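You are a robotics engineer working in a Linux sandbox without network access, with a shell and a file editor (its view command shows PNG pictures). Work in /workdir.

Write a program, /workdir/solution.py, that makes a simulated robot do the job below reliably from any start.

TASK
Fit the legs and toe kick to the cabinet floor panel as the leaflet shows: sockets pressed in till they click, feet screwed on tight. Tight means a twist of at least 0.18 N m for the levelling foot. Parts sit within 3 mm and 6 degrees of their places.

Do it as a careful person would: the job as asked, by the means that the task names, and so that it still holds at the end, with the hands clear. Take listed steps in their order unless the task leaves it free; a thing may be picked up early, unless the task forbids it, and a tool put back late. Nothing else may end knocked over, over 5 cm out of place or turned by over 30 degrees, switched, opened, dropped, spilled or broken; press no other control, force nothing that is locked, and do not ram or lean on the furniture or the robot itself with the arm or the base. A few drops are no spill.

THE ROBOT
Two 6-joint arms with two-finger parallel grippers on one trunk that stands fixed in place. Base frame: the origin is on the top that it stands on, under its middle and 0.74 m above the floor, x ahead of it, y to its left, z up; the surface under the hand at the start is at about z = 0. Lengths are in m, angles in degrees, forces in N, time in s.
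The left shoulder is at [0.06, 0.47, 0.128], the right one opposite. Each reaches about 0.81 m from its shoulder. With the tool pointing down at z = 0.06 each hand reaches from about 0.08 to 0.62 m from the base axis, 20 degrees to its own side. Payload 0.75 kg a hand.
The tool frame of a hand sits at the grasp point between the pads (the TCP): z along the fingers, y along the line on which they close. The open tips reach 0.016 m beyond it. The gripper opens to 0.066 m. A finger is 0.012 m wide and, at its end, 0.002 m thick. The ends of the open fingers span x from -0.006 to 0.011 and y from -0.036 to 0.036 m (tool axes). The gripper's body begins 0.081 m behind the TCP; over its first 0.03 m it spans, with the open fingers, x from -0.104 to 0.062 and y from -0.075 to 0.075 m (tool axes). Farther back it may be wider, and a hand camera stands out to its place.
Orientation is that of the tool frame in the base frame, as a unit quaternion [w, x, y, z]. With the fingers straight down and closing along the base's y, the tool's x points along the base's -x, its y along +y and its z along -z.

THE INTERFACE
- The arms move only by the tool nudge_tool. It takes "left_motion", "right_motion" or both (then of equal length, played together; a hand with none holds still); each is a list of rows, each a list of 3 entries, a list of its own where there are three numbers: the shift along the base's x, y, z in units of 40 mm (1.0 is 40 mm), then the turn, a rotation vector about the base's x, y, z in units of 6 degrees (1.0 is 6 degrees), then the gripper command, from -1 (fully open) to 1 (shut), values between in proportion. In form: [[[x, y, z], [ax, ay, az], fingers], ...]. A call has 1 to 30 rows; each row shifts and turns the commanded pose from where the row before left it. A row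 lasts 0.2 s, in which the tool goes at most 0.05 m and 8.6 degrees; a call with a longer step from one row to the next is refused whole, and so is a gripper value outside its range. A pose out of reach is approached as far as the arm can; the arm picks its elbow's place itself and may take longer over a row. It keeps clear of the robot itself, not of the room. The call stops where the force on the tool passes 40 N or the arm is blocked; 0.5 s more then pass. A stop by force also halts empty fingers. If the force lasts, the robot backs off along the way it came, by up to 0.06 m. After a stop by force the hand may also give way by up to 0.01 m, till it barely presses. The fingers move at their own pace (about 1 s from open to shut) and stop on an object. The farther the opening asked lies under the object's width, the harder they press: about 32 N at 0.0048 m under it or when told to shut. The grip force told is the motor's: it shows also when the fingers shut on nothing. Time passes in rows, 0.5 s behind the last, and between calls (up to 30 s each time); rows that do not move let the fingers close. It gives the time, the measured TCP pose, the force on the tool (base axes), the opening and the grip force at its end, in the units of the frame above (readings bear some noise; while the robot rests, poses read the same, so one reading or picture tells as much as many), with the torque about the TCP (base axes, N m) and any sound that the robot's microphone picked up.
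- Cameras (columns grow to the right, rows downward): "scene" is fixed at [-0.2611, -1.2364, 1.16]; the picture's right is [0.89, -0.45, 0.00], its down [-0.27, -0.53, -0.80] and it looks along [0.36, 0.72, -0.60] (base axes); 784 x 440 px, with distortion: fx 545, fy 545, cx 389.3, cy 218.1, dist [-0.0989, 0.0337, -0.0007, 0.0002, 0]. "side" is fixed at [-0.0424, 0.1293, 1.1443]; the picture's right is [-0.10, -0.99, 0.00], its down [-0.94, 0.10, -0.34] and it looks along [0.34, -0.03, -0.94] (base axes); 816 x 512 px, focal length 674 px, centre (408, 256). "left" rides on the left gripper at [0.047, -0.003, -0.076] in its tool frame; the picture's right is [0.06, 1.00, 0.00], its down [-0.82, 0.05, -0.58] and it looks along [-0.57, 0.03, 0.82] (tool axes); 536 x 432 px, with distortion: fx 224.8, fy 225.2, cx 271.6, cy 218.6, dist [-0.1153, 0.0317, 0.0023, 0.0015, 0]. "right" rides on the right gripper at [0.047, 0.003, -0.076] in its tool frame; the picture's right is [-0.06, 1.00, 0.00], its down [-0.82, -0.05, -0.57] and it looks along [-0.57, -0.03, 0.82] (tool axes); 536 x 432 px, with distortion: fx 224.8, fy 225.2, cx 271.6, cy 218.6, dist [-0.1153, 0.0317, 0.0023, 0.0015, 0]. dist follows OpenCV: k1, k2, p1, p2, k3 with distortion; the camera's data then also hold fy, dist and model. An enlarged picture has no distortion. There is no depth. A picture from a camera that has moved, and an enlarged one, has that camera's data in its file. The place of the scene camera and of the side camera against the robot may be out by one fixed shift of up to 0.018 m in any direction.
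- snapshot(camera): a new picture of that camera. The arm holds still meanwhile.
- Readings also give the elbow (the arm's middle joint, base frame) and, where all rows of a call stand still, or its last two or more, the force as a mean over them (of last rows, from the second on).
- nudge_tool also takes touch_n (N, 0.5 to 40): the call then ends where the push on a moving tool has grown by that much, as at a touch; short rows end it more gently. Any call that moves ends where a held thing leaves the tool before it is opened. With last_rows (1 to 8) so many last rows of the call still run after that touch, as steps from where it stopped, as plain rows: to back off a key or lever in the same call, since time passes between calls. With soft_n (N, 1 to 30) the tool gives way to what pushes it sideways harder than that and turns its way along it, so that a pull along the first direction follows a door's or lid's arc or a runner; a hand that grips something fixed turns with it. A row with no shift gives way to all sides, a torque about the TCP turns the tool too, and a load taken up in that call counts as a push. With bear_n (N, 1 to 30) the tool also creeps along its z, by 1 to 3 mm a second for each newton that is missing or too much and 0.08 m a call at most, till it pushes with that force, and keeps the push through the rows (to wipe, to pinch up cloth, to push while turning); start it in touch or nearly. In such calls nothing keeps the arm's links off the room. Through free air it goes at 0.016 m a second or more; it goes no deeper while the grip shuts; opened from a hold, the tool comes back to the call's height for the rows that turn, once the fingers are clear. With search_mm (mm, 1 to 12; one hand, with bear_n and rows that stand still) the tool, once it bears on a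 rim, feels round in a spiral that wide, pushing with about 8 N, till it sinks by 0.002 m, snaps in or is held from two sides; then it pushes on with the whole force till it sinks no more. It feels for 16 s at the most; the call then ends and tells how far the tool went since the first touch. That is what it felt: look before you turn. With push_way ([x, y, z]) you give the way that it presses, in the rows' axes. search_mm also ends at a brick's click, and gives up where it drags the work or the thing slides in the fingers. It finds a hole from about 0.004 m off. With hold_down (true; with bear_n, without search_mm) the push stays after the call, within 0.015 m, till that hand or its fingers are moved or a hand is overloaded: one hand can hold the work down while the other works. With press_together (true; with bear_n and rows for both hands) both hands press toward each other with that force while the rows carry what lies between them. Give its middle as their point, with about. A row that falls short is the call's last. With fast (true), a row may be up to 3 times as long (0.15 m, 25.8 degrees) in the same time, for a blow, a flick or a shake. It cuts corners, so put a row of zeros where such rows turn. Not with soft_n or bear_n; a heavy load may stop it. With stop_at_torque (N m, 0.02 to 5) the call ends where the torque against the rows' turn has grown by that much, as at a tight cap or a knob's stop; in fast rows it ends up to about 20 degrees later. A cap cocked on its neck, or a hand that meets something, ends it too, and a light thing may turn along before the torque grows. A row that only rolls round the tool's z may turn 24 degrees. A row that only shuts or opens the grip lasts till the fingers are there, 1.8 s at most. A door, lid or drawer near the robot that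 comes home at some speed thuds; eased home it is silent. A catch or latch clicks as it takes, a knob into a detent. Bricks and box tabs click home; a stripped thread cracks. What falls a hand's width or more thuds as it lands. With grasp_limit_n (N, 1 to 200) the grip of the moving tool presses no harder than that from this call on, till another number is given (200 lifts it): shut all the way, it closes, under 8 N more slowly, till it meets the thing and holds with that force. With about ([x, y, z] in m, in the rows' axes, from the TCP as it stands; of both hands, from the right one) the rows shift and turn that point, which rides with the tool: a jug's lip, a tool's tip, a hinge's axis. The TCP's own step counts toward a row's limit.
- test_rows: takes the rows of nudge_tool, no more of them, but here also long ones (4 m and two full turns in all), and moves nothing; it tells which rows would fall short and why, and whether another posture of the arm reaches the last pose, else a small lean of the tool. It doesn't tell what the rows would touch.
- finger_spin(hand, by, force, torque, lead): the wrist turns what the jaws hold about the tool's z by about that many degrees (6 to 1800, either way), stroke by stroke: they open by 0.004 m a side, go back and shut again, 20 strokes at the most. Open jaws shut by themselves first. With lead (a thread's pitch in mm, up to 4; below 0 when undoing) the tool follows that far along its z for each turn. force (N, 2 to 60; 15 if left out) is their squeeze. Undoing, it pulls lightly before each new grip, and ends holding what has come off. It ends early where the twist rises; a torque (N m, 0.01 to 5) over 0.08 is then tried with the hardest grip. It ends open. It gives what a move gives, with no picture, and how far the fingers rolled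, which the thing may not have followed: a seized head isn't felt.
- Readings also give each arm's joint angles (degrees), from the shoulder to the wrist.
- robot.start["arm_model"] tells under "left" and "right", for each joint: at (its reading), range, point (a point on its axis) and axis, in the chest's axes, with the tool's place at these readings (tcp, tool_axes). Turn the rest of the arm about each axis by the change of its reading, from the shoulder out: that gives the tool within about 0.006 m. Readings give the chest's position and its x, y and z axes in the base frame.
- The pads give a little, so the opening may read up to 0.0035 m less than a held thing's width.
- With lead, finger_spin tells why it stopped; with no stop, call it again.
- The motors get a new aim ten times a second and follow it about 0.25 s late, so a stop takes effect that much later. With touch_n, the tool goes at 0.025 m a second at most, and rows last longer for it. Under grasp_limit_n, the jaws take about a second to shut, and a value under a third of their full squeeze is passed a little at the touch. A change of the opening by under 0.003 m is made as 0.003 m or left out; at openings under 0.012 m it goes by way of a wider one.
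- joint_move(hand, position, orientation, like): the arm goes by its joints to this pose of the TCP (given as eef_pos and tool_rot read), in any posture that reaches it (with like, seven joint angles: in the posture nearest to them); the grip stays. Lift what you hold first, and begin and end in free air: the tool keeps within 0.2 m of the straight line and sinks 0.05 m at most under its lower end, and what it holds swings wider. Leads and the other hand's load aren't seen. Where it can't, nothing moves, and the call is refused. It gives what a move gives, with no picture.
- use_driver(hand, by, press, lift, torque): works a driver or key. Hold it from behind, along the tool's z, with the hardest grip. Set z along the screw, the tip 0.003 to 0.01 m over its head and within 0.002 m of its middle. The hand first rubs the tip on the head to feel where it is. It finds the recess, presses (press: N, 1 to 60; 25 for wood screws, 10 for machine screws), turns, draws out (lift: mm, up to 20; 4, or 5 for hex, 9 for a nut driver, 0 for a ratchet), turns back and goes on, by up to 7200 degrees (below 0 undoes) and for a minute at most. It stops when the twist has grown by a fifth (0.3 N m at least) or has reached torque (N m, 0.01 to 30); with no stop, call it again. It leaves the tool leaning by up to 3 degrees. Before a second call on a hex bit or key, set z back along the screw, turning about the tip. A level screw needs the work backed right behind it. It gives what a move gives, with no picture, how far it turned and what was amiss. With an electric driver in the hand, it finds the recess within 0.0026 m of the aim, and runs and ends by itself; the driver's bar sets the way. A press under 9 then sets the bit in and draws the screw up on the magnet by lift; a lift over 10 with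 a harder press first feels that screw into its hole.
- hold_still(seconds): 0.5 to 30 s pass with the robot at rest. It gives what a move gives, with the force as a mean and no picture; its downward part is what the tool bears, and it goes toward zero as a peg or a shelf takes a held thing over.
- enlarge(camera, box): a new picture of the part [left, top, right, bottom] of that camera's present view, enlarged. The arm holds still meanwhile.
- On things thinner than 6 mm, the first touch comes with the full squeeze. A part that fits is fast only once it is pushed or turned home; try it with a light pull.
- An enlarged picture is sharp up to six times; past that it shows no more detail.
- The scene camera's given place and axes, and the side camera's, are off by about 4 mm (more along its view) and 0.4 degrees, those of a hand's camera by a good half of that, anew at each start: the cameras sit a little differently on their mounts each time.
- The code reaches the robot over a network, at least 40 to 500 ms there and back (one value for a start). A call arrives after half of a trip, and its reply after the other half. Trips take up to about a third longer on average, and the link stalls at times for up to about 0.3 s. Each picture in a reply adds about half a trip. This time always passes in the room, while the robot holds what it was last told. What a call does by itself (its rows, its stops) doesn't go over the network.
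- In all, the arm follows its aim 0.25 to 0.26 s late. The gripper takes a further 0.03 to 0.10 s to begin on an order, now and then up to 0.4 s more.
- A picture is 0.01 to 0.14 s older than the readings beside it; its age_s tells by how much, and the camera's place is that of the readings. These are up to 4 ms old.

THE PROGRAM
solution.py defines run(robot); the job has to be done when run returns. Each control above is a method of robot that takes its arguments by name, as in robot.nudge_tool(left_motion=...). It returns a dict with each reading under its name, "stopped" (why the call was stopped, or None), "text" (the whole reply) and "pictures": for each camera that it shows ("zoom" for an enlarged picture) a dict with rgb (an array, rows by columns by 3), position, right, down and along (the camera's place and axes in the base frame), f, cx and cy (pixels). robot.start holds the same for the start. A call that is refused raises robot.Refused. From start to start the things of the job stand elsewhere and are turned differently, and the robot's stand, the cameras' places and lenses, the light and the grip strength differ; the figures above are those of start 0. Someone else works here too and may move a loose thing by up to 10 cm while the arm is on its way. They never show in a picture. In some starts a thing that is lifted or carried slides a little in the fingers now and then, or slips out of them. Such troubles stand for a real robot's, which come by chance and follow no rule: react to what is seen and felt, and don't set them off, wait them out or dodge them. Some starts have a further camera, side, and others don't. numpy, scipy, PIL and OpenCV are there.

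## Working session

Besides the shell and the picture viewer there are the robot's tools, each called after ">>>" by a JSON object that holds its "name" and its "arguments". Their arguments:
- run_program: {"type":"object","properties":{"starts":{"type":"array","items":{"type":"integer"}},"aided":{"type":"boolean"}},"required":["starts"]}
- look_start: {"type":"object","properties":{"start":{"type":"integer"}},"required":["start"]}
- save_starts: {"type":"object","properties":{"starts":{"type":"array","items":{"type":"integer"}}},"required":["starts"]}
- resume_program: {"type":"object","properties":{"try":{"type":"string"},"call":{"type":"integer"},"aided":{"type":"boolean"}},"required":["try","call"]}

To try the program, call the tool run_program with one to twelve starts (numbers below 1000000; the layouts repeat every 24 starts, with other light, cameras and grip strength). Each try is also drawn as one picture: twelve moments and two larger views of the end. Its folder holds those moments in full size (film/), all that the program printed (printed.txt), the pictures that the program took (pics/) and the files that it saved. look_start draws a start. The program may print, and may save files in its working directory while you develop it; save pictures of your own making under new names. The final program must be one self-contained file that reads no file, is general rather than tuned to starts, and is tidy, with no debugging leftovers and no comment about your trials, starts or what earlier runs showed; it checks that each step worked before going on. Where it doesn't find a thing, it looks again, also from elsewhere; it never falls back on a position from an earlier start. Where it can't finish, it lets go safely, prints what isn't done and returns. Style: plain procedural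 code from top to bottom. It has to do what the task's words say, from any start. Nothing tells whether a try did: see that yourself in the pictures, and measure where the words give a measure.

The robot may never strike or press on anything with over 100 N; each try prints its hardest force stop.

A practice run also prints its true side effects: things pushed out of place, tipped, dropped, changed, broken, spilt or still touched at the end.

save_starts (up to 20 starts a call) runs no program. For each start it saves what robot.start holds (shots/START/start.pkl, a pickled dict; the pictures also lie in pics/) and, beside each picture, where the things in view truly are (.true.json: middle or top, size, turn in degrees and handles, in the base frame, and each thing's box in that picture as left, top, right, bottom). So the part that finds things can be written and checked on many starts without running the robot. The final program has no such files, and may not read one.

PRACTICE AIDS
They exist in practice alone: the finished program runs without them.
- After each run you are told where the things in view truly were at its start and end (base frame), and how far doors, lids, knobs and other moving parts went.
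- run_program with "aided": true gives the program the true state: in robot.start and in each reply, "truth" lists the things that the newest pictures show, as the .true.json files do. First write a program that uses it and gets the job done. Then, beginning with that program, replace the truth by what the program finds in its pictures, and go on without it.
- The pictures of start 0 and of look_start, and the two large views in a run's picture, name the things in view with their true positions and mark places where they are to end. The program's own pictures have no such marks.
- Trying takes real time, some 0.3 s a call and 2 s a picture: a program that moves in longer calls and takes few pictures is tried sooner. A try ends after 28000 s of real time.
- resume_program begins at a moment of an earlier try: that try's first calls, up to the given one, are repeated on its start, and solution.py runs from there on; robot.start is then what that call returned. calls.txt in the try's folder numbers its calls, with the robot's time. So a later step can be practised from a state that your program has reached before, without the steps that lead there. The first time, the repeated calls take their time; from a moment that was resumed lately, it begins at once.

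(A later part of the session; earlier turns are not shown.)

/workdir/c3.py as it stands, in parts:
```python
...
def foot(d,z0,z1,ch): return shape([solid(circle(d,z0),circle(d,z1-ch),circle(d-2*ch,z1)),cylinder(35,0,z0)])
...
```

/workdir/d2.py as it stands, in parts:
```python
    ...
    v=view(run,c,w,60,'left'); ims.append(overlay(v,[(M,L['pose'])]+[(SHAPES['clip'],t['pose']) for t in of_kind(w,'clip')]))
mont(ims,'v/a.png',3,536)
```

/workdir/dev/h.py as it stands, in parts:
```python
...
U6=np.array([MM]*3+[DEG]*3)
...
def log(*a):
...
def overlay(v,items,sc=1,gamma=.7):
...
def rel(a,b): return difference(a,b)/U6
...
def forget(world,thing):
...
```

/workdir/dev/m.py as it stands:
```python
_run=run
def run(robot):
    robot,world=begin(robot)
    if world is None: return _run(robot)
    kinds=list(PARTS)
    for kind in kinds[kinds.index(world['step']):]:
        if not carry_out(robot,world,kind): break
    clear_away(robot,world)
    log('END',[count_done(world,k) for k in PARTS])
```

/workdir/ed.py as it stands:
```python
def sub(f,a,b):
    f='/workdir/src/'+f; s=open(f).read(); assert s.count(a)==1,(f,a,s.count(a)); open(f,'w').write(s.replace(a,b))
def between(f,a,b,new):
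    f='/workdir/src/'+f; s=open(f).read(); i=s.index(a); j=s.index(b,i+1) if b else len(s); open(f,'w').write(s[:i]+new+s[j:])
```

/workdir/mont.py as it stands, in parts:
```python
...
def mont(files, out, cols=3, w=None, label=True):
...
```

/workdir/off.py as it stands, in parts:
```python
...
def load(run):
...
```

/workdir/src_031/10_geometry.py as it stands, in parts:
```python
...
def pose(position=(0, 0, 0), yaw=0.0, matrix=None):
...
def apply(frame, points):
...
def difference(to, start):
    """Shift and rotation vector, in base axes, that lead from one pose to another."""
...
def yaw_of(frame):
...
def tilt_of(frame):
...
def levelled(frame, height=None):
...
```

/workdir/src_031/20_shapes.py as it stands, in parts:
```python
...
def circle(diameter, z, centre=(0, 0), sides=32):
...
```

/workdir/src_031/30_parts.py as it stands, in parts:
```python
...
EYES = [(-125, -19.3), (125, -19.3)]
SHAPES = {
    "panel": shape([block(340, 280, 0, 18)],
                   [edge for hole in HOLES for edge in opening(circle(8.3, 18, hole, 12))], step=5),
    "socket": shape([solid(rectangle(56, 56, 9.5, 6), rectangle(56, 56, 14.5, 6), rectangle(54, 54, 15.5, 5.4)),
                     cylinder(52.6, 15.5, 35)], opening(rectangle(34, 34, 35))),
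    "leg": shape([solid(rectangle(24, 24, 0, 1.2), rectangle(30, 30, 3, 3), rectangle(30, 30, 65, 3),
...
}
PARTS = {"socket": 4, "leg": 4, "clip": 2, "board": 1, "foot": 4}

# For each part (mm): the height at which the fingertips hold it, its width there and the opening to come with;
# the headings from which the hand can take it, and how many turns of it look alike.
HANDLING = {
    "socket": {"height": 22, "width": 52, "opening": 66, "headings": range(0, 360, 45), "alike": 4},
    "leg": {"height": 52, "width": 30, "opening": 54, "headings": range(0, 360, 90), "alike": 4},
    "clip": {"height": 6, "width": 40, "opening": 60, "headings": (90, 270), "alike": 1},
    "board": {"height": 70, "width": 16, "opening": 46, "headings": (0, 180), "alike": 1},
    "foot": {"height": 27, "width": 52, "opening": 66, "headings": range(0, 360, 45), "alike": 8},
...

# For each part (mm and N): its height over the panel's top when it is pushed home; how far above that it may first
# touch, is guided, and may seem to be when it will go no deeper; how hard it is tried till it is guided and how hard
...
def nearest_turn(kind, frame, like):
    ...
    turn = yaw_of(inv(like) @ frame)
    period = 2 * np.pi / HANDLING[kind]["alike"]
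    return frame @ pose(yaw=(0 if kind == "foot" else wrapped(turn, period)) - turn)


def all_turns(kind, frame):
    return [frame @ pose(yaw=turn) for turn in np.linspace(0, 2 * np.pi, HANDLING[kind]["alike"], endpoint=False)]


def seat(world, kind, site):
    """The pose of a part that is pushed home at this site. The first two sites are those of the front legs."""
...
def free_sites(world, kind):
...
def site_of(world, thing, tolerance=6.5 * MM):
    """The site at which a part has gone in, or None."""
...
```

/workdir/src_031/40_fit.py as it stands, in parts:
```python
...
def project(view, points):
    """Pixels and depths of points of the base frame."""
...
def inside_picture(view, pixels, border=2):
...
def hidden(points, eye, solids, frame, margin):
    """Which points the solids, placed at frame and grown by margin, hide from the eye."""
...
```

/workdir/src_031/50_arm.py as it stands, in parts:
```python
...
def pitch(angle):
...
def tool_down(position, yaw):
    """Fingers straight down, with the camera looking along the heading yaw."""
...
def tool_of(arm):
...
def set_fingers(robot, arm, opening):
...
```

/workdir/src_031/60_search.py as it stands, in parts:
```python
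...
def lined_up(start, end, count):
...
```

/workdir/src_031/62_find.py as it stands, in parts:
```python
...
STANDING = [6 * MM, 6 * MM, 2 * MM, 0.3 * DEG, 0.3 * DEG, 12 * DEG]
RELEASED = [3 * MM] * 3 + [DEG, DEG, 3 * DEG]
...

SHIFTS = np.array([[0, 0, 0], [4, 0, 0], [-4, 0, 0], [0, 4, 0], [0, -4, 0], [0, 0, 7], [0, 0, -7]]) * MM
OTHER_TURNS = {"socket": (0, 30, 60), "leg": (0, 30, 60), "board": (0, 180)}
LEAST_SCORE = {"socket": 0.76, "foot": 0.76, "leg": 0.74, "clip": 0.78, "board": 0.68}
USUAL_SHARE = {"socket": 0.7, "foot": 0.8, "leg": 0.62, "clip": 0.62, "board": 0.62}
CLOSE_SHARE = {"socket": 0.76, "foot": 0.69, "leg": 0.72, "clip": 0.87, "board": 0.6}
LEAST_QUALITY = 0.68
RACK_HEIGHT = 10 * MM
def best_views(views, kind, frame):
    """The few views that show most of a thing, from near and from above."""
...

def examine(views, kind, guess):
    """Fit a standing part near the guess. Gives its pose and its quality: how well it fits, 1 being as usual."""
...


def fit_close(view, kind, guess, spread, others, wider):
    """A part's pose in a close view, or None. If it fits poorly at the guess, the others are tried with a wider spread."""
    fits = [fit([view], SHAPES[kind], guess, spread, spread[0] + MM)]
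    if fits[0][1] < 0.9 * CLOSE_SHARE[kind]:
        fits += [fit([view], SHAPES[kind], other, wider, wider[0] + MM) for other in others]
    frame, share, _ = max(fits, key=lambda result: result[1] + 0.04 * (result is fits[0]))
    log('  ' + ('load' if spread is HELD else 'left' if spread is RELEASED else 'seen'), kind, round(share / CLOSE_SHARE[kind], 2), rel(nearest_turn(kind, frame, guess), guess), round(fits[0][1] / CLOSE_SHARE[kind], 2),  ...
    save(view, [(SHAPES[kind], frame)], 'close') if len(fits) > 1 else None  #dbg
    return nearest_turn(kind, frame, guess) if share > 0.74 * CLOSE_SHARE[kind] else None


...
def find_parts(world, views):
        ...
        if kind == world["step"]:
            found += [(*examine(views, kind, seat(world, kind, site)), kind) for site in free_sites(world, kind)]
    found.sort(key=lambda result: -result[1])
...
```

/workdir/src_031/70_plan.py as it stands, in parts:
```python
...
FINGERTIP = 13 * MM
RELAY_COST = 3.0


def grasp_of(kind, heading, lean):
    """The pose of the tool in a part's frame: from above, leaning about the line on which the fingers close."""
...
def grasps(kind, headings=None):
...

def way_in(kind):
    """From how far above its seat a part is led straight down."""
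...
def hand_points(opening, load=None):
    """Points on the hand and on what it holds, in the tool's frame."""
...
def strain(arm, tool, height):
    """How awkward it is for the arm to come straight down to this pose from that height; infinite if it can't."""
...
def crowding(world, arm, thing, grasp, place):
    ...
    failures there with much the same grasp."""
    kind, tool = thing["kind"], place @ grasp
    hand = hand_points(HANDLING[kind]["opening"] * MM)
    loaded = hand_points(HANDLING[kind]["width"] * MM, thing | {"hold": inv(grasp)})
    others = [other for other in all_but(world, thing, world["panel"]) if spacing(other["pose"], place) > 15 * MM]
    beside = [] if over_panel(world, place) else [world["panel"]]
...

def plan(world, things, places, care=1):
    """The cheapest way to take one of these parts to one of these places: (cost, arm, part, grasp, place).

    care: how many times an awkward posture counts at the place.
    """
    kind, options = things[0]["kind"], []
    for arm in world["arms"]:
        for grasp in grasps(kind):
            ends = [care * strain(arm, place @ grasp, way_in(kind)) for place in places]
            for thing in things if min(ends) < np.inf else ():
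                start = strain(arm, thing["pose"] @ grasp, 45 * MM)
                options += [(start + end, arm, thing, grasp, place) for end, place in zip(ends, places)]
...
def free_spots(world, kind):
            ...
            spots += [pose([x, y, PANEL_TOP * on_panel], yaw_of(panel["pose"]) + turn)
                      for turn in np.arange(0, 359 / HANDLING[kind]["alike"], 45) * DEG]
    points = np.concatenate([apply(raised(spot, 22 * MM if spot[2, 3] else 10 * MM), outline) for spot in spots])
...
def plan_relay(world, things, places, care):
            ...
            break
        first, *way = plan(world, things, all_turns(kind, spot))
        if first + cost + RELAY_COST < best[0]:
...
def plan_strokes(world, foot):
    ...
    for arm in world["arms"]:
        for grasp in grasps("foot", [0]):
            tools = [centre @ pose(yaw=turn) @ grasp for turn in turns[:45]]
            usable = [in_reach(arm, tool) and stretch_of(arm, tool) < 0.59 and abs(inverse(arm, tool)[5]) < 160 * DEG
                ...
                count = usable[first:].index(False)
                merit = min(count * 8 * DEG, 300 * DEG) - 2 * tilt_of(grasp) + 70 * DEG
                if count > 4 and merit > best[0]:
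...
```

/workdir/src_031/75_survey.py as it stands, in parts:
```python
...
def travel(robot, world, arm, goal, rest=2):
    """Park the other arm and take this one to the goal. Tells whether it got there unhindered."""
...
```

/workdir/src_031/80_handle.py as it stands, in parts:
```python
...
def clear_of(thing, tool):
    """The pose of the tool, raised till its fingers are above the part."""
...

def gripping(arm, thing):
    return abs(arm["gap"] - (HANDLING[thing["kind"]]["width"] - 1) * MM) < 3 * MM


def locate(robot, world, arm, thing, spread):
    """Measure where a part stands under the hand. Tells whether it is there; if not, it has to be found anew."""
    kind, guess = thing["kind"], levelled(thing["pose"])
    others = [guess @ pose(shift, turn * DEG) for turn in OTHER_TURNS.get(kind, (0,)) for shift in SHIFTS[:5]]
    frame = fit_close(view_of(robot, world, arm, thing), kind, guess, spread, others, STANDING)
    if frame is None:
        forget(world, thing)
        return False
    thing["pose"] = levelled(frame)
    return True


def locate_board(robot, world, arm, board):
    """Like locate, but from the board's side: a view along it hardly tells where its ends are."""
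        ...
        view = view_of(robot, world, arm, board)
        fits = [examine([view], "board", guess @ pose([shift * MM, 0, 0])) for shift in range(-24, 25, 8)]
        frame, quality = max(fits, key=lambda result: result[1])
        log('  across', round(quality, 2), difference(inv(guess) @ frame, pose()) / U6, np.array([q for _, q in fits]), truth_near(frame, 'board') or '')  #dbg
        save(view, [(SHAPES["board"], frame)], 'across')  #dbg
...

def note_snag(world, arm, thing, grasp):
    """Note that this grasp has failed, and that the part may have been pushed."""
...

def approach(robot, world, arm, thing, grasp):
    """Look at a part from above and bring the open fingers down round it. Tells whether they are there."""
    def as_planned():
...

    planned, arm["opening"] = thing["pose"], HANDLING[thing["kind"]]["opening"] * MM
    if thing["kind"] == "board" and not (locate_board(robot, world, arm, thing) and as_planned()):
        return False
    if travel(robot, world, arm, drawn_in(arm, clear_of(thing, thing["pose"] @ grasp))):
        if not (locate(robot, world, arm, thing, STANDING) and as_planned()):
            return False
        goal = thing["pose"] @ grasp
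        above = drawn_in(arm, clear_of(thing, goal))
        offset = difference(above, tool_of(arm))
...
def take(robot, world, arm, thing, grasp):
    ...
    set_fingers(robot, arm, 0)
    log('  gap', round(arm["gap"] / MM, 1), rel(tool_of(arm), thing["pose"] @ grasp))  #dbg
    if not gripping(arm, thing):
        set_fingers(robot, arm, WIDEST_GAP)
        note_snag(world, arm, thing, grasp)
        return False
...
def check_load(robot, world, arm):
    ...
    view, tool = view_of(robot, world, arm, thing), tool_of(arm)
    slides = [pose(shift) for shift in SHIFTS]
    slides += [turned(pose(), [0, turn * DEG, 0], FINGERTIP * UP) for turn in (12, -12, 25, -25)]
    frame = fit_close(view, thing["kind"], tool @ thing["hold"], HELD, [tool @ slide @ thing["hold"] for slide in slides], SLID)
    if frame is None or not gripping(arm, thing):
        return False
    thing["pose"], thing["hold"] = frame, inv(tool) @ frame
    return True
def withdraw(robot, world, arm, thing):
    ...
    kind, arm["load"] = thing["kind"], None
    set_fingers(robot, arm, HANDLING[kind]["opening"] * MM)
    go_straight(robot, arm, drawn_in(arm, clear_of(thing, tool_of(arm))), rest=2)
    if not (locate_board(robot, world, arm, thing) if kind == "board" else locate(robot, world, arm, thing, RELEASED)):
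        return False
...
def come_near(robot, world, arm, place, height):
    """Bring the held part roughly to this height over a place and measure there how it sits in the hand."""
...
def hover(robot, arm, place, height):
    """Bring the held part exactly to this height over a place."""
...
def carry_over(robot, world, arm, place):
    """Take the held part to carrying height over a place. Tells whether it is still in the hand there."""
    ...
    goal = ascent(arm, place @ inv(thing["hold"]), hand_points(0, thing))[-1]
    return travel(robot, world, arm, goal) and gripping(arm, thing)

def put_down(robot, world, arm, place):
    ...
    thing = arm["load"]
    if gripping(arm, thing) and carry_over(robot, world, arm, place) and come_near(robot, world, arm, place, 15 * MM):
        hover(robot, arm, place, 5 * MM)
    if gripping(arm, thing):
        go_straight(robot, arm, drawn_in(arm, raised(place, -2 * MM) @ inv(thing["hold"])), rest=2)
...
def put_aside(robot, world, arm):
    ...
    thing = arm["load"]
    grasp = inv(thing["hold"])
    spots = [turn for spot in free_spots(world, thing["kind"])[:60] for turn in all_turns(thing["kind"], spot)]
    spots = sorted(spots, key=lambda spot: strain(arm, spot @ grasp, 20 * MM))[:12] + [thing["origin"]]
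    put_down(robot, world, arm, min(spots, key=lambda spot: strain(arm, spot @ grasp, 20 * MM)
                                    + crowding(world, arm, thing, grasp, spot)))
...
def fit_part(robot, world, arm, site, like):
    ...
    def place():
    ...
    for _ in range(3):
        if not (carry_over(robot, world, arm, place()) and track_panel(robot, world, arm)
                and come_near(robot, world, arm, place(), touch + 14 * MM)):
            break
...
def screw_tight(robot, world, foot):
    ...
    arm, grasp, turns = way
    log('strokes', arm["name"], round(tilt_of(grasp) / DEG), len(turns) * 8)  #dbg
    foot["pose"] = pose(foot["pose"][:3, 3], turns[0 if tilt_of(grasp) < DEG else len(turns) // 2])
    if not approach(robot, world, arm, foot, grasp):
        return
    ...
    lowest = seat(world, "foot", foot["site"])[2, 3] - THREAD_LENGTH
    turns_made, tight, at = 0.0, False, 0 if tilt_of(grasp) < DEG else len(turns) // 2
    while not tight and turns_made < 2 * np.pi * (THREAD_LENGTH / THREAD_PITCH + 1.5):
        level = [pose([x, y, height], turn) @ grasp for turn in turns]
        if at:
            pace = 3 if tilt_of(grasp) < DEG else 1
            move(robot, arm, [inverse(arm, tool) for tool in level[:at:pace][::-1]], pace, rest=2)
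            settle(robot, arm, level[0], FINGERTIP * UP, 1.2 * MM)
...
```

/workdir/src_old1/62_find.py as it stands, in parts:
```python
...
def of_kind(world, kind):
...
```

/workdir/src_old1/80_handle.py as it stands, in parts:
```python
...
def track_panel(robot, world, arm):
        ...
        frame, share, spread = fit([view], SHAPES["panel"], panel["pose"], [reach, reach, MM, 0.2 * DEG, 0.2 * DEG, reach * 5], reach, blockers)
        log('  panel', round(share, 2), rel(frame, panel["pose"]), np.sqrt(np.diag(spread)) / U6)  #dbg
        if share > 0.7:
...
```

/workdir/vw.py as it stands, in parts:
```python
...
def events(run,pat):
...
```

```bash
cd /workdir && cat > e.py <<'E'
from ed import *
between('30_parts.py','# For each part (mm): the height at which','# For each part (mm and N)','''TURNS_ALIKE = {"socket": 4, "leg": 4, "clip": 1, "board": 1, "foot": 8}

# The ways to grip each part (mm and degrees): the spot between the fingertips, the width there, the opening to come
# with and the headings that the hand may have. A part is fitted in the first; the second gets it out of a tight corner.
ANY_HEADING = range(0, 360, 45)
GRIPS = {
    "socket": [((0, 0, 22), 52, 66, ANY_HEADING)],
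    "leg": [((0, 0, 50), 30, 54, (0, 90, 180, 270)), ((0, 0, 73), 25.7, 44, ANY_HEADING)],
    "clip": [((0, 0, 6), 40, 60, (90, 270)), ((0, 38, 17), 7.8, 28, ANY_HEADING)],
    "board": [((0, 0, 70), 16, 46, (0, 180))],
    "foot": [((0, 0, 27), 52, 66, ANY_HEADING)],
}

''')
sub('30_parts.py','''"foot": 4}

TURNS_ALIKE''','''"foot": 4}
TURNS_ALIKE''')
sub('30_parts.py','period = 2 * np.pi / HANDLING[kind]["alike"]','period = 2 * np.pi / TURNS_ALIKE[kind]')
sub('30_parts.py','HANDLING[kind]["alike"], endpoint','TURNS_ALIKE[kind], endpoint')
sub('70_plan.py','359 / HANDLING[kind]["alike"]','359 / TURNS_ALIKE[kind]')
between('70_plan.py','def grasp_of(','def way_in(','''def grasps(kind, ways=1):
    """The grasps of a part: the tool's pose in its frame, from above and leaning about the line on which the fingers
    close, with the part's width, the opening to come with and a cost for all but the first way to grip it."""
    def tool(spot, heading, lean):
        return tool_down((spot + 5 * abs(np.sin(lean)) * UP) * MM, heading) @ pitch(lean) @ pose(-FINGERTIP * UP)

    return [{"tool": tool(spot, heading * DEG, lean * DEG), "width": width * MM, "opening": opening * MM, "cost": 5 * way}
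            for way, (spot, width, opening, headings) in enumerate(GRIPS[kind][:ways])
            for heading in headings for lean in LEANS]


''')
sub('70_plan.py','RELAY_COST = 3.0\n','RELAY_COST = 3.0\nLEANS = (0, 8, -8, 16, -16, 24, -24, 32, -32)\n')
sub('70_plan.py','''    kind, tool = thing["kind"], place @ grasp
    hand = hand_points(HANDLING[kind]["opening"] * MM)
    loaded = hand_points(HANDLING[kind]["width"] * MM, thing | {"hold": inv(grasp)})
''','''    kind, tool = thing["kind"], place @ grasp["tool"]
    hand, loaded = hand_points(grasp["opening"]), hand_points(grasp["width"], thing | {"hold": inv(grasp["tool"])})
''')
sub('70_plan.py','def plan(world, things, places, care=1):','def plan(world, things, places, care=1, ways=1):')
sub('70_plan.py','''    care: how many times an awkward posture counts at the place.
''','''    care: how many times an awkward posture counts at the place. ways: how many ways to grip the part are open.
''')
sub('70_plan.py','''        for grasp in grasps(kind):
            ends = [care * strain(arm, place @ grasp, way_in(kind)) for place in places]''','''        for grasp in grasps(kind, ways):
            ends = [care * strain(arm, place @ grasp["tool"], way_in(kind)) for place in places]''')
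sub('70_plan.py','start = strain(arm, thing["pose"] @ grasp, 45 * MM)','start = grasp["cost"] + strain(arm, thing["pose"] @ grasp["tool"], 45 * MM)')
sub('70_plan.py','first, *way = plan(world, things, all_turns(kind, spot))','first, *way = plan(world, things, all_turns(kind, spot), ways=2)')
sub('70_plan.py','''        for grasp in grasps("foot", [0]):
            tools = [centre @ pose(yaw=turn) @ grasp for''','''        for grasp in grasps("foot")[:len(LEANS)]:
            tools = [centre @ pose(yaw=turn) @ grasp["tool"] for''')
sub('70_plan.py','2 * tilt_of(grasp) +','2 * tilt_of(grasp["tool"]) +')

f='80_handle.py'
between(f,'def gripping(','def locate(','''def gripping(arm, thing):
    """Whether the fingers hold the part where they took it."""
    return abs(arm["gap"] + MM - thing["grasp"]["width"]) < 3 * MM


def holding(arm):
    """Whether the fingers still hold the part at all; it may have slid to where it is narrower."""
    return arm["gap"] > 3 * MM


''')
between(f,'def note_snag(','def approach(','''def note_snag(world, arm, thing):
    """Note that the part's grasp has failed, and that it may have been pushed."""
    world["snags"].append((arm["name"], thing["pose"] @ thing["grasp"]["tool"]))
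    forget(world, thing)


''')
sub(f,'''    planned, arm["opening"] = thing["pose"], HANDLING[thing["kind"]]["opening"] * MM''','''    planned, thing["grasp"], arm["opening"] = thing["pose"], grasp, grasp["opening"]''')
sub(f,'clear_of(thing, thing["pose"] @ grasp))','clear_of(thing, thing["pose"] @ grasp["tool"]))')
sub(f,'goal = thing["pose"] @ grasp\n','goal = thing["pose"] @ grasp["tool"]\n')
sub(f,'''            return True
    note_snag(world, arm, thing, grasp)''','''            return True
    note_snag(world, arm, thing)''')
sub(f,'rel(tool_of(arm), thing["pose"] @ grasp))','rel(tool_of(arm), thing["pose"] @ grasp["tool"]))')
sub(f,'''        set_fingers(robot, arm, WIDEST_GAP)
        note_snag(world, arm, thing, grasp)''','''        set_fingers(robot, arm, grasp["opening"])
        note_snag(world, arm, thing)''')
sub(f,'''    slides = [pose(shift) for shift in SHIFTS]
''','''    slides = [pose(shift) for shift in SHIFTS] + [pose(depth * MM * UP) for depth in (-7, 7, 14, 21)]
''')
sub(f,'if frame is None or not gripping(arm, thing):\n        return False\n    thing["pose"], thing["hold"]','if frame is None or not holding(arm):\n        return False\n    thing["pose"], thing["hold"]')
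sub(f,'for shift in SHIFTS[:5]]','for shift in SHIFTS]')
sub(f,'set_fingers(robot, arm, HANDLING[kind]["opening"] * MM)','set_fingers(robot, arm, thing["grasp"]["opening"])')
sub(f,'return travel(robot, world, arm, goal) and gripping(arm, thing)','return travel(robot, world, arm, goal) and holding(arm)')
sub(f,'''    if gripping(arm, thing) and carry_over(robot, world, arm, place) and come_near(robot, world, arm, place, 15 * MM):
        hover(robot, arm, place, 5 * MM)
    if gripping(arm, thing):''','''    if holding(arm) and carry_over(robot, world, arm, place) and come_near(robot, world, arm, place, 25 * MM):
        hover(robot, arm, place, 5 * MM)
    if holding(arm):''')
sub(f,'''    grasp = inv(thing["hold"])
''','''    grasp = thing["grasp"] | {"tool": inv(thing["hold"])}
''')
sub(f,'''    spots = sorted(spots, key=lambda spot: strain(arm, spot @ grasp, 20 * MM))[:12] + [thing["origin"]]
    put_down(robot, world, arm, min(spots, key=lambda spot: strain(arm, spot @ grasp, 20 * MM)''','''    spots = sorted(spots, key=lambda spot: strain(arm, spot @ grasp["tool"], 30 * MM))[:12] + [thing["origin"]]
    put_down(robot, world, arm, min(spots, key=lambda spot: strain(arm, spot @ grasp["tool"], 30 * MM)''')
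sub(f,'''        if not (carry_over(robot, world, arm, place()) and track_panel(robot, world, arm)
''','''        if not (carry_over(robot, world, arm, place()) and gripping(arm, thing) and track_panel(robot, world, arm)
''')
sub(f,'''    log('strokes', arm["name"], round(tilt_of(grasp) / DEG), len(turns) * 8)  #dbg
    foot["pose"] = pose(foot["pose"][:3, 3], turns[0 if tilt_of(grasp) < DEG else len(turns) // 2])
''','''    log('strokes', arm["name"], round(tilt_of(grasp["tool"]) / DEG), len(turns) * 8)  #dbg
    pace, at = (3, 0) if tilt_of(grasp["tool"]) < DEG else (1, len(turns) // 2)
    foot["pose"] = pose(foot["pose"][:3, 3], turns[at])
''')
sub(f,'turns_made, tight, at = 0.0, False, 0 if tilt_of(grasp) < DEG else len(turns) // 2','turns_made, tight = 0.0, False')
sub(f,'turn) @ grasp for turn in turns]','turn) @ grasp["tool"] for turn in turns]')
sub(f,'            pace = 3 if tilt_of(grasp) < DEG else 1\n','')
sub('90_main.py','round(tilt_of(grasp) / DEG)','round(tilt_of(grasp["tool"]) / DEG), grasp["cost"]')

# board: side view
sub(f,'''def locate_board(robot, world, arm, board):''','''def locate_board(robot, world, arm, board, spread):''')
sub(f,'fits = [examine([view], "board", guess @ pose([shift * MM, 0, 0])) for shift in range(-24, 25, 8)]','fits = [examine([view], "board", guess @ pose([shift * MM, 0, 0]), spread) for shift in range(-24, 25, 6)]')
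sub(f,'(locate_board(robot, world, arm, thing) and as_planned())','(locate_board(robot, world, arm, thing, STANDING) and as_planned())')
sub(f,'if not (locate_board(robot, world, arm, thing) if kind == "board" else locate(robot, world, arm, thing, RELEASED)):','if not (locate_board if kind == "board" else locate)(robot, world, arm, thing, RELEASED):')

f='62_find.py'
sub(f,', [0, -4, 0], [0, 0, 7], [0, 0, -7]]) * MM',', [0, -4, 0]]) * MM')
sub(f,', "board": (0, 180)}','}')
sub(f,'CLOSE_SHARE = {"socket": 0.76, "foot": 0.69, "leg": 0.72, "clip": 0.87, "board": 0.6}','''GOOD_CLOSE_SHARE = {"socket": 0.68, "foot": 0.62, "leg": 0.65, "clip": 0.78, "board": 0.6}
LEAST_CLOSE_SHARE = {"socket": 0.45, "foot": 0.43, "leg": 0.43, "clip": 0.47, "board": 0.33}''')
between(f,'def examine(','def fit_close(','''def eyes_seen(view, frame):
    """By how many the dark ones outnumber the light ones among the points at which a board so placed shows its eyes."""
    def tones(points):
        pixels = project(view, points)[0]
        columns, rows = np.round(pixels[inside_picture(view, pixels)]).astype(int).T
        return view["rgb"][rows, columns, 0]

    points = apply(frame, np.concatenate([circle(13, 46, eye, 8) for eye in EYES]))
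    for blocker in [(SHAPES["board"]["solids"][:1], frame, MM), *view["blockers"]]:
        points = points[~hidden(points, view["camera"][:3, 3], *blocker)]
    wood = tones(apply(frame, lined_up((-160, 0, 92), (160, 0, 92), 20)))
    return np.sum(np.where(tones(points) < 0.38 * np.median(wood), 1, -1)) if len(wood) else 0


def examine(views, kind, guess, spread=STANDING, blockers=()):
    """Fit a standing part near the guess. Gives its pose and its quality: how well it fits, 1 being as usual."""
    views = [view | {"blockers": [*view["blockers"], *blockers]} for view in best_views(views, kind, guess)]
    fits = [fit(views, SHAPES[kind], guess @ pose(yaw=turn * DEG), spread, 7 * MM) for turn in OTHER_TURNS.get(kind, (0,))]
    frame, share, _ = max(fits, key=lambda result: result[1])
    twin = frame @ pose(yaw=np.pi)
    if kind == "board" and sum(eyes_seen(view, twin) - eyes_seen(view, frame) for view in views) > 0:
        frame, share, _ = fit(views, SHAPES[kind], twin, spread, 4 * MM)
    return frame, share / USUAL_SHARE[kind]


''')
sub(f,'if fits[0][1] < 0.9 * CLOSE_SHARE[kind]:','if fits[0][1] < GOOD_CLOSE_SHARE[kind]:')
sub(f,'round(share / CLOSE_SHARE[kind], 2)','round(share, 2)')
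sub(f,'round(fits[0][1] / CLOSE_SHARE[kind], 2)','round(fits[0][1], 2)')
sub(f,'share > 0.74 * CLOSE_SHARE[kind]','share > LEAST_CLOSE_SHARE[kind]')
sub(f,'''            found += [(*examine(views, kind, seat(world, kind, site)), kind) for site in free_sites(world, kind)]''','''            for place in [seat(world, kind, site) for site in free_sites(world, kind)]:
                found.append((*examine(views, kind, place, STANDING, blockers_near(world, place)), kind))''')
E
python e.py && python build.py dev/h.py dev/m.py && cat > d6.py <<'E'
from vw import *
from mont import mont
np.set_printoptions(suppress=True,linewidth=200,precision=2)
S.log=print
for n in (268,312):
    w,views=pickle.load(open(f'runs/031_start54/views{n}.pkl','rb'))
    for v in views: v['arm']=[a for a in w['arms'] if a['name']==v['name']][0]
    ims=[]
    for site in free_sites(w,'leg'):
        p=seat(w,'leg',site); f,q=examine(views,'leg',p,STANDING,blockers_near(w,p)); print(site,q,difference(f,p)/U6)
        for v in views:
            f1,q1=examine([v],'leg',p,STANDING,blockers_near(w,p)); print('   ',q1,difference(f1,p)/U6)
            if site==0 or site==1:
                im=overlay(v,[(SHAPES['leg'],f,(0,255,0),blockers_near(w,p))],3); u=(project(v,apply(p,[[0,0,.04]]))[0][0]*3).astype(int); ims.append(im[max(0,u[1]-200):u[1]+200,max(0,u[0]-200):u[0]+200])
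    mont(ims,'v/a.png',3,400)
E
python d6.py
```

```text
1 0.6002332977509833 [ 0.92  3.47  0.42 -0.08  0.07  2.25]
    0.5727925664950222 [ 0.72  3.76  0.   -0.04  0.02  1.93]
    0.6468395504541204 [ 0.86  2.58  0.28 -0.04  0.04  1.17]
    0.5673137494497894 [ 2.7   2.65  0.41 -0.03  0.02  2.39]
3 0.2121179866820638 [-0.12  0.72 -0.07  0.01 -0.04 28.49]
    0.12447863058437078 [-0.02 -1.57  0.1   0.02 -0.04 31.72]
    0.35385768773532517 [ 0.94  1.71 -0.02  0.   -0.    1.67]
    0.2121179866820638 [-0.12  0.72 -0.07  0.01 -0.04 28.49]
1 0.621320166876874 [ 0.81  3.57  0.68 -0.08  0.08  1.47]
    0.6884947842068735 [ 0.94  3.63  0.05 -0.04  0.02  2.99]
    0.6946765785897927 [ 1.31  2.13  0.26 -0.04  0.04  0.9 ]
    0.5666985898858383 [ 2.93  2.16  0.43 -0.03  0.02  1.69]
3 0.2724680839675594 [ 1.09  0.81  0.05  0.02 -0.07 59.02]
    0.15962892343270996 [-0.1  -1.02  0.    0.01 -0.04 26.21]
    0.04899277970008114 [ 0.19 -0.52  0.05  0.01 -0.04 29.59]
    0.2724680839675594 [ 1.09  0.81  0.05  0.02 -0.07 59.02]
```

View /workdir/v/a.png

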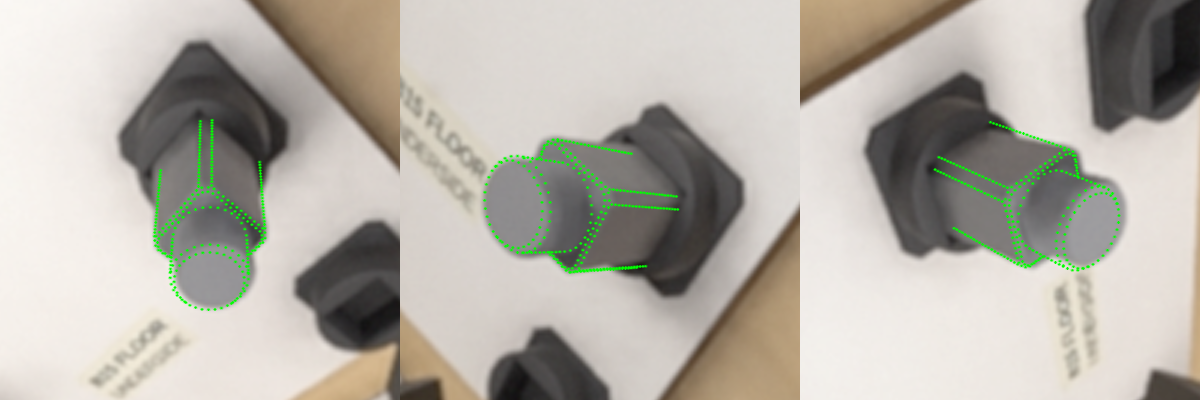

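```bash
cd /workdir && cat > d7.py <<'E'
import glob,re,numpy as np
for f in sorted(glob.glob('runs/03[01]_*/log.txt')):
    ls=[l for l in open(f) if ']   found' in l]
    l=ls[0]; c=eval(l[l.index('found')+6:l.index(' missing')],{'np':np})
    N={"socket": 4, "leg": 4, "clip": 2, "board": 1, "foot": 4}; acc=[];rej=[];dup=[]
    for k,q,p in c:
        near=[a for a in acc if np.hypot(a[2][0]-p[0],a[2][1]-p[1])<(.2 if k==a[0]=='board' else .03)]
        if near: dup.append((k,q))
        elif N[k]: N[k]-=1; acc.append((k,q,p))
        else: rej.append((k,q,p))
    print(f[5:16],len(acc),'low',[(k,float(q)) for k,q,p in acc[-3:]],'false',[(k,float(q)) for k,q,p in rej[:3]])
E
python d7.py
```

```text
030_start25 15 low [('foot', 1.03), ('leg', 0.95), ('foot', 0.92)] false []
030_start26 15 low [('leg', 0.98), ('clip', 0.97), ('foot', 0.97)] false []
030_start27 14 low [('leg', 0.95), ('leg', 0.92), ('leg', 0.85)] false []
030_start30 15 low [('foot', 0.99), ('leg', 0.97), ('leg', 0.89)] false []
030_start31 15 low [('leg', 0.96), ('leg', 0.95), ('clip', 0.93)] false []
030_start33 15 low [('leg', 0.99), ('foot', 0.97), ('leg', 0.94)] false []
030_start34 15 low [('leg', 0.92), ('leg', 0.91), ('leg', 0.8)] false []
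030_start35 14 low [('foot', 1.0), ('leg', 0.99), ('leg', 0.78)] false []
030_start36 14 low [('foot', 1.04), ('leg', 1.01), ('leg', 0.99)] false []
030_start41 15 low [('leg', 0.99), ('leg', 0.98), ('foot', 0.96)] false []
030_start43 15 low [('leg', 0.99), ('leg', 0.93), ('socket', 0.87)] false []
030_start44 14 low [('foot', 1.02), ('leg', 0.98), ('leg', 0.95)] false []
031_start51 15 low [('socket', 0.96), ('clip', 0.93), ('clip', 0.87)] false []
031_start53 15 low [('foot', 1.04), ('foot', 1.03), ('socket', 1.03)] false []
031_start54 15 low [('socket', 0.96), ('leg', 0.94), ('leg', 0.87)] false []
031_start55 15 low [('socket', 0.96), ('clip', 0.77), ('clip', 0.76)] false []
031_start56 15 low [('leg', 0.98), ('leg', 0.93), ('leg', 0.87)] false []
031_start61 14 low [('leg', 0.96), ('foot', 0.94), ('leg', 0.92)] false []
031_start62 15 low [('leg', 1.03), ('leg', 0.98), ('clip', 0.8)] false []
031_start63 15 low [('foot', 1.04), ('leg', 1.03), ('leg', 0.99)] false []
031_start64 15 low [('leg', 1.06), ('socket', 1.06), ('socket', 0.81)] false []
031_start66 14 low [('foot', 1.0), ('leg', 1.0), ('leg', 0.93)] false []
031_start70 15 low [('leg', 0.88), ('leg', 0.86), ('leg', 0.79)] false []
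031_start71 15 low [('foot', 0.95), ('foot', 0.93), ('leg', 0.89)] false []
```

```bash
cd /workdir && sed -i 's/^LEAST_QUALITY = 0.68/LEAST_QUALITY = 0.53/' src/62_find.py && python build.py dev/h.py dev/m.py && cat > d3.py <<'E'
from vw import *
import sys,glob
from mont import mont
np.set_printoptions(suppress=True,linewidth=200,precision=1)
ims=[]
for d in sorted(glob.glob('runs/031_*')):
    run=d[5:]; k=0
    for i,(c,arm,l) in enumerate(events(run,'across')):
        w=ck(run,c); b=of_kind(w,'board')
        if not b: continue
        b=b[0]; v=view(run,c,w,46,arm)
        ins=[x for x in events(run,'inserted board') if c-6<x[0]<c]
        if not ins and i: continue
        k+=1
        if k>4: break
        g=levelled(w['arms'][0]['load']['pose'] if 0 else seat(w,'board',0) if ins else b['pose'])
        v['blockers']=v['blockers']+blockers_near(w,g,b)
        fs=[examine([v],'board',g@pose([s*MM,0,0]),RELEASED if ins else STANDING) for s in range(-24,25,6)]; f,q=max(fs,key=lambda x:x[1])
        txt=''
        if ins:
            S.look=lambda *a: v; b['pose']=levelled(f); b['site']=None; v['arm']['load']=None
            v['blockers']=v['blockers'][:1]
            ok=track_panel(None,w,v['arm']); txt=(ok,difference(inv(seat(w,'board',0))@b['pose'],pose())/U6,site_of(w,b))
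        print(run,c,round(yaw_of(f)/DEG),round(q,2),round(tilt_of(f)/DEG,1),np.array([x[1]*10 for x in fs]).round().astype(int),txt)
E
time python d3.py
```

```text
031_start51 423 1 0.91 0.1 [9 8 7 9 9 7 8 7 7] 
031_start53 376 0 1.14 0.2 [ 7 10  7 11 11 11  7  9  7] 
031_start53 399 91 1.31 0.8 [13 13  9 11 12 11 12 12 11] (True, array([ -22.8,   -0.7,    3.4,    0.1,   -0. , -180. ]), None)
031_start53 449 91 1.19 0.9 [12  9 10 12  8 10 10 10  9] (True, array([ -24.1,    3. ,    2.3,    0.1,   -0. , -179.8]), None)
031_start53 507 91 1.37 0.5 [14 10  9 12 12 12 11 12 11] (True, array([ -25.2,   -2. ,    1.3,    0. ,   -0.2, -179.7]), None)
031_start55 413 -164 1.32 0.1 [11 10 11 13 13 13 12 10 11] 
031_start55 444 -90 1.29 0.2 [13 12  9 11 13 13 12 12 12] (True, array([ 2. ,  0.9, -1.3, -0. , -0. , -0.1]), 0)
031_start55 478 90 1.16 0.1 [10 10 10 12 12 10 10  9  9] (True, array([  -2.6,   -0.2,   -0.8,    0. ,    0. , -179.6]), None)
031_start55 522 90 1.32 0.6 [13 13  9 11 13 13 12 12 12] (True, array([ -22.1,   -0.1,    1.7,    0.1,   -0.1, -179.8]), None)
031_start56 407 169 1.38 0.2 [11 11 11 14 14 14 11 11 12] 
031_start56 456 -90 1.26 3.0 [ 9  9  7 13 12  8  8  8  9] (True, array([-3.2,  3.3, -0.8,  0. , -0. , -0.5]), 0)
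031_start56 506 -90 1.27 0.5 [ 9  9 13 13 12 11 11 11 11] (True, array([-10.6,  -0.7,  -1.2,  -0.1,   0.1,  -0.1]), None)
031_start56 559 -90 1.26 0.6 [ 9  9 13 13  9 11 12 11 11] (True, array([-10.1,  -1.9,  -0.9,  -0.2,   0. ,   0.1]), None)
031_start61 460 -1 1.06 0.1 [ 9  9  9 11 11 10 10 10 10] 
031_start61 491 90 1.32 0.1 [12 12 12 13 13 11 11 11 10] (True, array([  -5.1,    1.1,    0.3,    0.2,   -0.2, -179.6]), None)
031_start61 542 -90 1.3 1.1 [12 12  9 11 13 13  9 11 11] (True, array([ 2.7,  2.1, -1.6,  0.1, -0.1, -0.2]), 0)
031_start61 596 91 1.28 0.1 [11 11 11 11 13 13 12 10 10] (True, array([   4.5,    2.1,   -0.3,    0.1,   -0.1, -179.3]), None)
031_start62 368 0 1.01 0.1 [10  9  8  9 10 10  9  9  9] 
031_start62 390 0 1.42 0.1 [11 11 11 14 14 12 11 11 11] (True, array([-1.7,  0.9, -0.6,  0.1,  0.1, -0. ]), 0)
031_start63 417 0 1.08 0.2 [ 8 10 10 11 11 11  9  9  9] 
031_start63 442 89 1.25 0.7 [12 12  9 11 12 12 11 11 11] (True, array([-23.6,  -1.1,   4.4,  -0. ,  -0. , 179.9]), None)
031_start63 484 90 1.29 0.5 [13 13  9 11 12 12 12 11 11] (True, array([ -22.1,   -0.6,    3.5,   -0. ,   -0. , -179.5]), None)
031_start63 536 90 1.27 0.4 [13 12  9 11 12 12  9 11 11] (True, array([ -22.4,   -0.7,    3. ,   -0. ,   -0. , -179.6]), None)
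031_start66 390 0 1.01 0.4 [ 9  9  9 10 10 10  6  9  9] 
031_start66 419 89 0.78 0.3 [6 6 8 8 7 7 6 5 6] (True, array([ -6.9,  -0.5,   2.6,  -0. ,  -0.1, 179. ]), None)
031_start66 453 -90 1.23 0.8 [12 12  9 11 12 11  8  8  8] (True, array([-0.4,  1.6, -0.6, -0.1,  0.1,  0. ]), 0)
031_start70 413 0 1.05 0.4 [10 10  8 10 10  9  9 10 10] 
031_start70 437 89 1.2 0.5 [11 11 11 12 12 10 11 12 12] (True, array([23.9,  1.2,  1.2,  0. , -0.1, -0.3]), None)
031_start71 404 1 1.14 0.6 [ 7 10  9 11 11 10  7  6 10] 
031_start71 437 83 1.26 0.5 [10 10 10 11 13 13 10  9 10] (False, array([   1.4,    2.8,   -1.2,   -0.1,    0.1, -179.5]), None)
031_start71 492 -97 1.25 0.4 [11  8  9 13 12  9 11 11 11] (False, array([-2. , -0.4, -2.8,  0.1,  0. , -0.2]), 0)
031_start71 547 -97 1.02 0.9 [10  9  7 10 10 10  8 10 10] (False, array([ 1.8, -1.5,  0.9,  0. ,  0. ,  0.4]), 0)
real	0m14.866s
user	0m14.256s
sys	0m0.617s
```

```bash
cd /workdir && cat > e.py <<'E'
from ed import *
sub('80_handle.py','''        frame, quality = max(fits, key=lambda result: result[1])
''','''        frame, quality = max(fits, key=lambda result: result[1] + 0.04 * eyes_seen(view, result[0]))
''')
E
python e.py && python build.py dev/h.py dev/m.py && python - <<'E'
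s=open('d3.py').read()
s=s.replace("f,q=max(fs,key=lambda x:x[1])","f,q=max(fs,key=lambda x:x[1]+.04*eyes_seen(v,x[0])); es=eyes_seen(v,f); ims.append(overlay(v,[(SHAPES['board'],f)])) if (run[-2:],c) in (('56',506),('56',456),('71',492),('71',547),('70',437),('53',399)) else 0")
s=s.replace("round(q,2),","round(q,2),es,").replace("ok=track_panel","LL=[]; S.log=lambda *a: LL.append(a[2:4]); ok=track_panel").replace("txt=(ok,","txt=(ok,[(float(a),float(b)) for a,b in LL][:2],")
open('d3.py','w').write(s+"\nmont(ims,'v/a.png',3,536)\n")
E
python d3.py | grep True\\\|False
```

```text
031_start53 399 -89 1.11 10 0.7 [13 13  9 11 12 11 12 12 11] (True, [(1.0, 0.62)], array([-2.3, -0.6,  3.1, -0. , -0.1, -0.1]), 0)
031_start53 449 -89 1.16 12 0.5 [12  9 10 12  8 10 10 10  9] (True, [(0.97, 0.59)], array([-8. ,  3.9, -0.1, -0. , -0.1,  0.1]), None)
031_start53 507 -89 1.23 9 0.3 [14 10  9 12 12 12 11 12 11] (True, [(1.0, 0.61)], array([-3.1, -1.5, -0.2, -0.1, -0. ,  0.2]), 0)
031_start55 444 -90 1.29 10 0.2 [13 12  9 11 13 13 12 12 12] (True, [(0.99, 0.55)], array([ 2. ,  0.9, -1.3, -0. , -0. , -0.1]), 0)
031_start55 478 90 1.16 0 0.1 [10 10 10 12 12 10 10  9  9] (True, [(0.99, 0.55)], array([  -2.6,   -0.2,   -0.8,    0. ,    0. , -179.6]), None)
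031_start55 522 -90 1.3 8 0.3 [13 13  9 11 13 13 12 12 12] (True, [(0.99, 0.63)], array([ 1.5,  1. , -1. ,  0. , -0.1,  0.1]), 0)
031_start56 456 -90 1.26 10 3.0 [ 9  9  7 13 12  8  8  8  9] (True, [(0.83, 0.37)], array([-3.2,  3.3, -0.8,  0. , -0. , -0.5]), 0)
031_start56 506 -90 1.27 10 0.5 [ 9  9 13 13 12 11 11 11 11] (True, [(0.93, 0.43)], array([-10.6,  -0.7,  -1.2,  -0.1,   0.1,  -0.1]), None)
031_start56 559 -90 1.26 13 0.6 [ 9  9 13 13  9 11 12 11 11] (True, [(1.0, 0.6)], array([-10.1,  -1.9,  -0.9,  -0.2,   0. ,   0.1]), None)
031_start61 491 90 1.32 0 0.1 [12 12 12 13 13 11 11 11 10] (True, [(1.0, 0.63)], array([  -5.1,    1.1,    0.3,    0.2,   -0.2, -179.6]), None)
031_start61 542 -90 1.3 7 1.1 [12 12  9 11 13 13  9 11 11] (True, [(0.99, 0.61)], array([ 2.7,  2.1, -1.6,  0.1, -0.1, -0.2]), 0)
031_start61 596 91 1.28 0 0.1 [11 11 11 11 13 13 12 10 10] (True, [(0.99, 0.67)], array([   4.5,    2.1,   -0.3,    0.1,   -0.1, -179.3]), None)
031_start62 390 0 1.42 0 0.1 [11 11 11 14 14 12 11 11 11] (True, [(0.92, 0.71)], array([-1.7,  0.9, -0.6,  0.1,  0.1, -0. ]), 0)
031_start63 442 -91 1.2 9 0.2 [12 12  9 11 12 12 11 11 11] (True, [(1.0, 0.71)], array([ 2.3,  0.4, -0.3, -0. , -0. , -0.1]), 0)
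031_start63 484 -90 1.2 7 0.2 [13 13  9 11 12 12 12 11 11] (True, [(1.0, 0.53)], array([ 3.3,  1. , -0.6, -0. ,  0. ,  0.4]), 0)
031_start63 536 -90 1.21 7 0.2 [13 12  9 11 12 12  9 11 11] (True, [(1.0, 0.58)], array([ 2.6,  0.6, -0.4, -0. ,  0. ,  0.4]), 0)
031_start66 419 89 0.78 0 0.3 [6 6 8 8 7 7 6 5 6] (True, [(0.96, 0.71)], array([ -6.9,  -0.5,   2.6,  -0. ,  -0.1, 179. ]), None)
031_start66 453 -90 1.23 9 0.8 [12 12  9 11 12 11  8  8  8] (True, [(1.0, 0.66)], array([-0.4,  1.6, -0.6, -0.1,  0.1,  0. ]), 0)
031_start70 437 -91 1.16 16 0.7 [11 11 11 12 12 10 11 12 12] (True, [(0.84, 0.57)], array([ -0.7,   1.1,   0.3,  -0.1,  -0.1, 179.8]), None)
031_start71 437 83 1.26 0 0.5 [10 10 10 11 13 13 10  9 10] (False, [(0.5, 0.67), (0.5, 0.64)], array([   1.4,    2.8,   -1.2,   -0.1,    0.1, -179.5]), None)
031_start71 492 -97 1.25 8 0.4 [11  8  9 13 12  9 11 11 11] (False, [(0.5, 0.6), (0.5, 0.58)], array([-2. , -0.4, -2.8,  0.1,  0. , -0.2]), 0)
031_start71 547 -97 1.02 8 0.9 [10  9  7 10 10 10  8 10 10] (False, [(0.5, 0.65), (0.5, 0.65)], array([ 1.8, -1.5,  0.9,  0. ,  0. ,  0.4]), 0)
```

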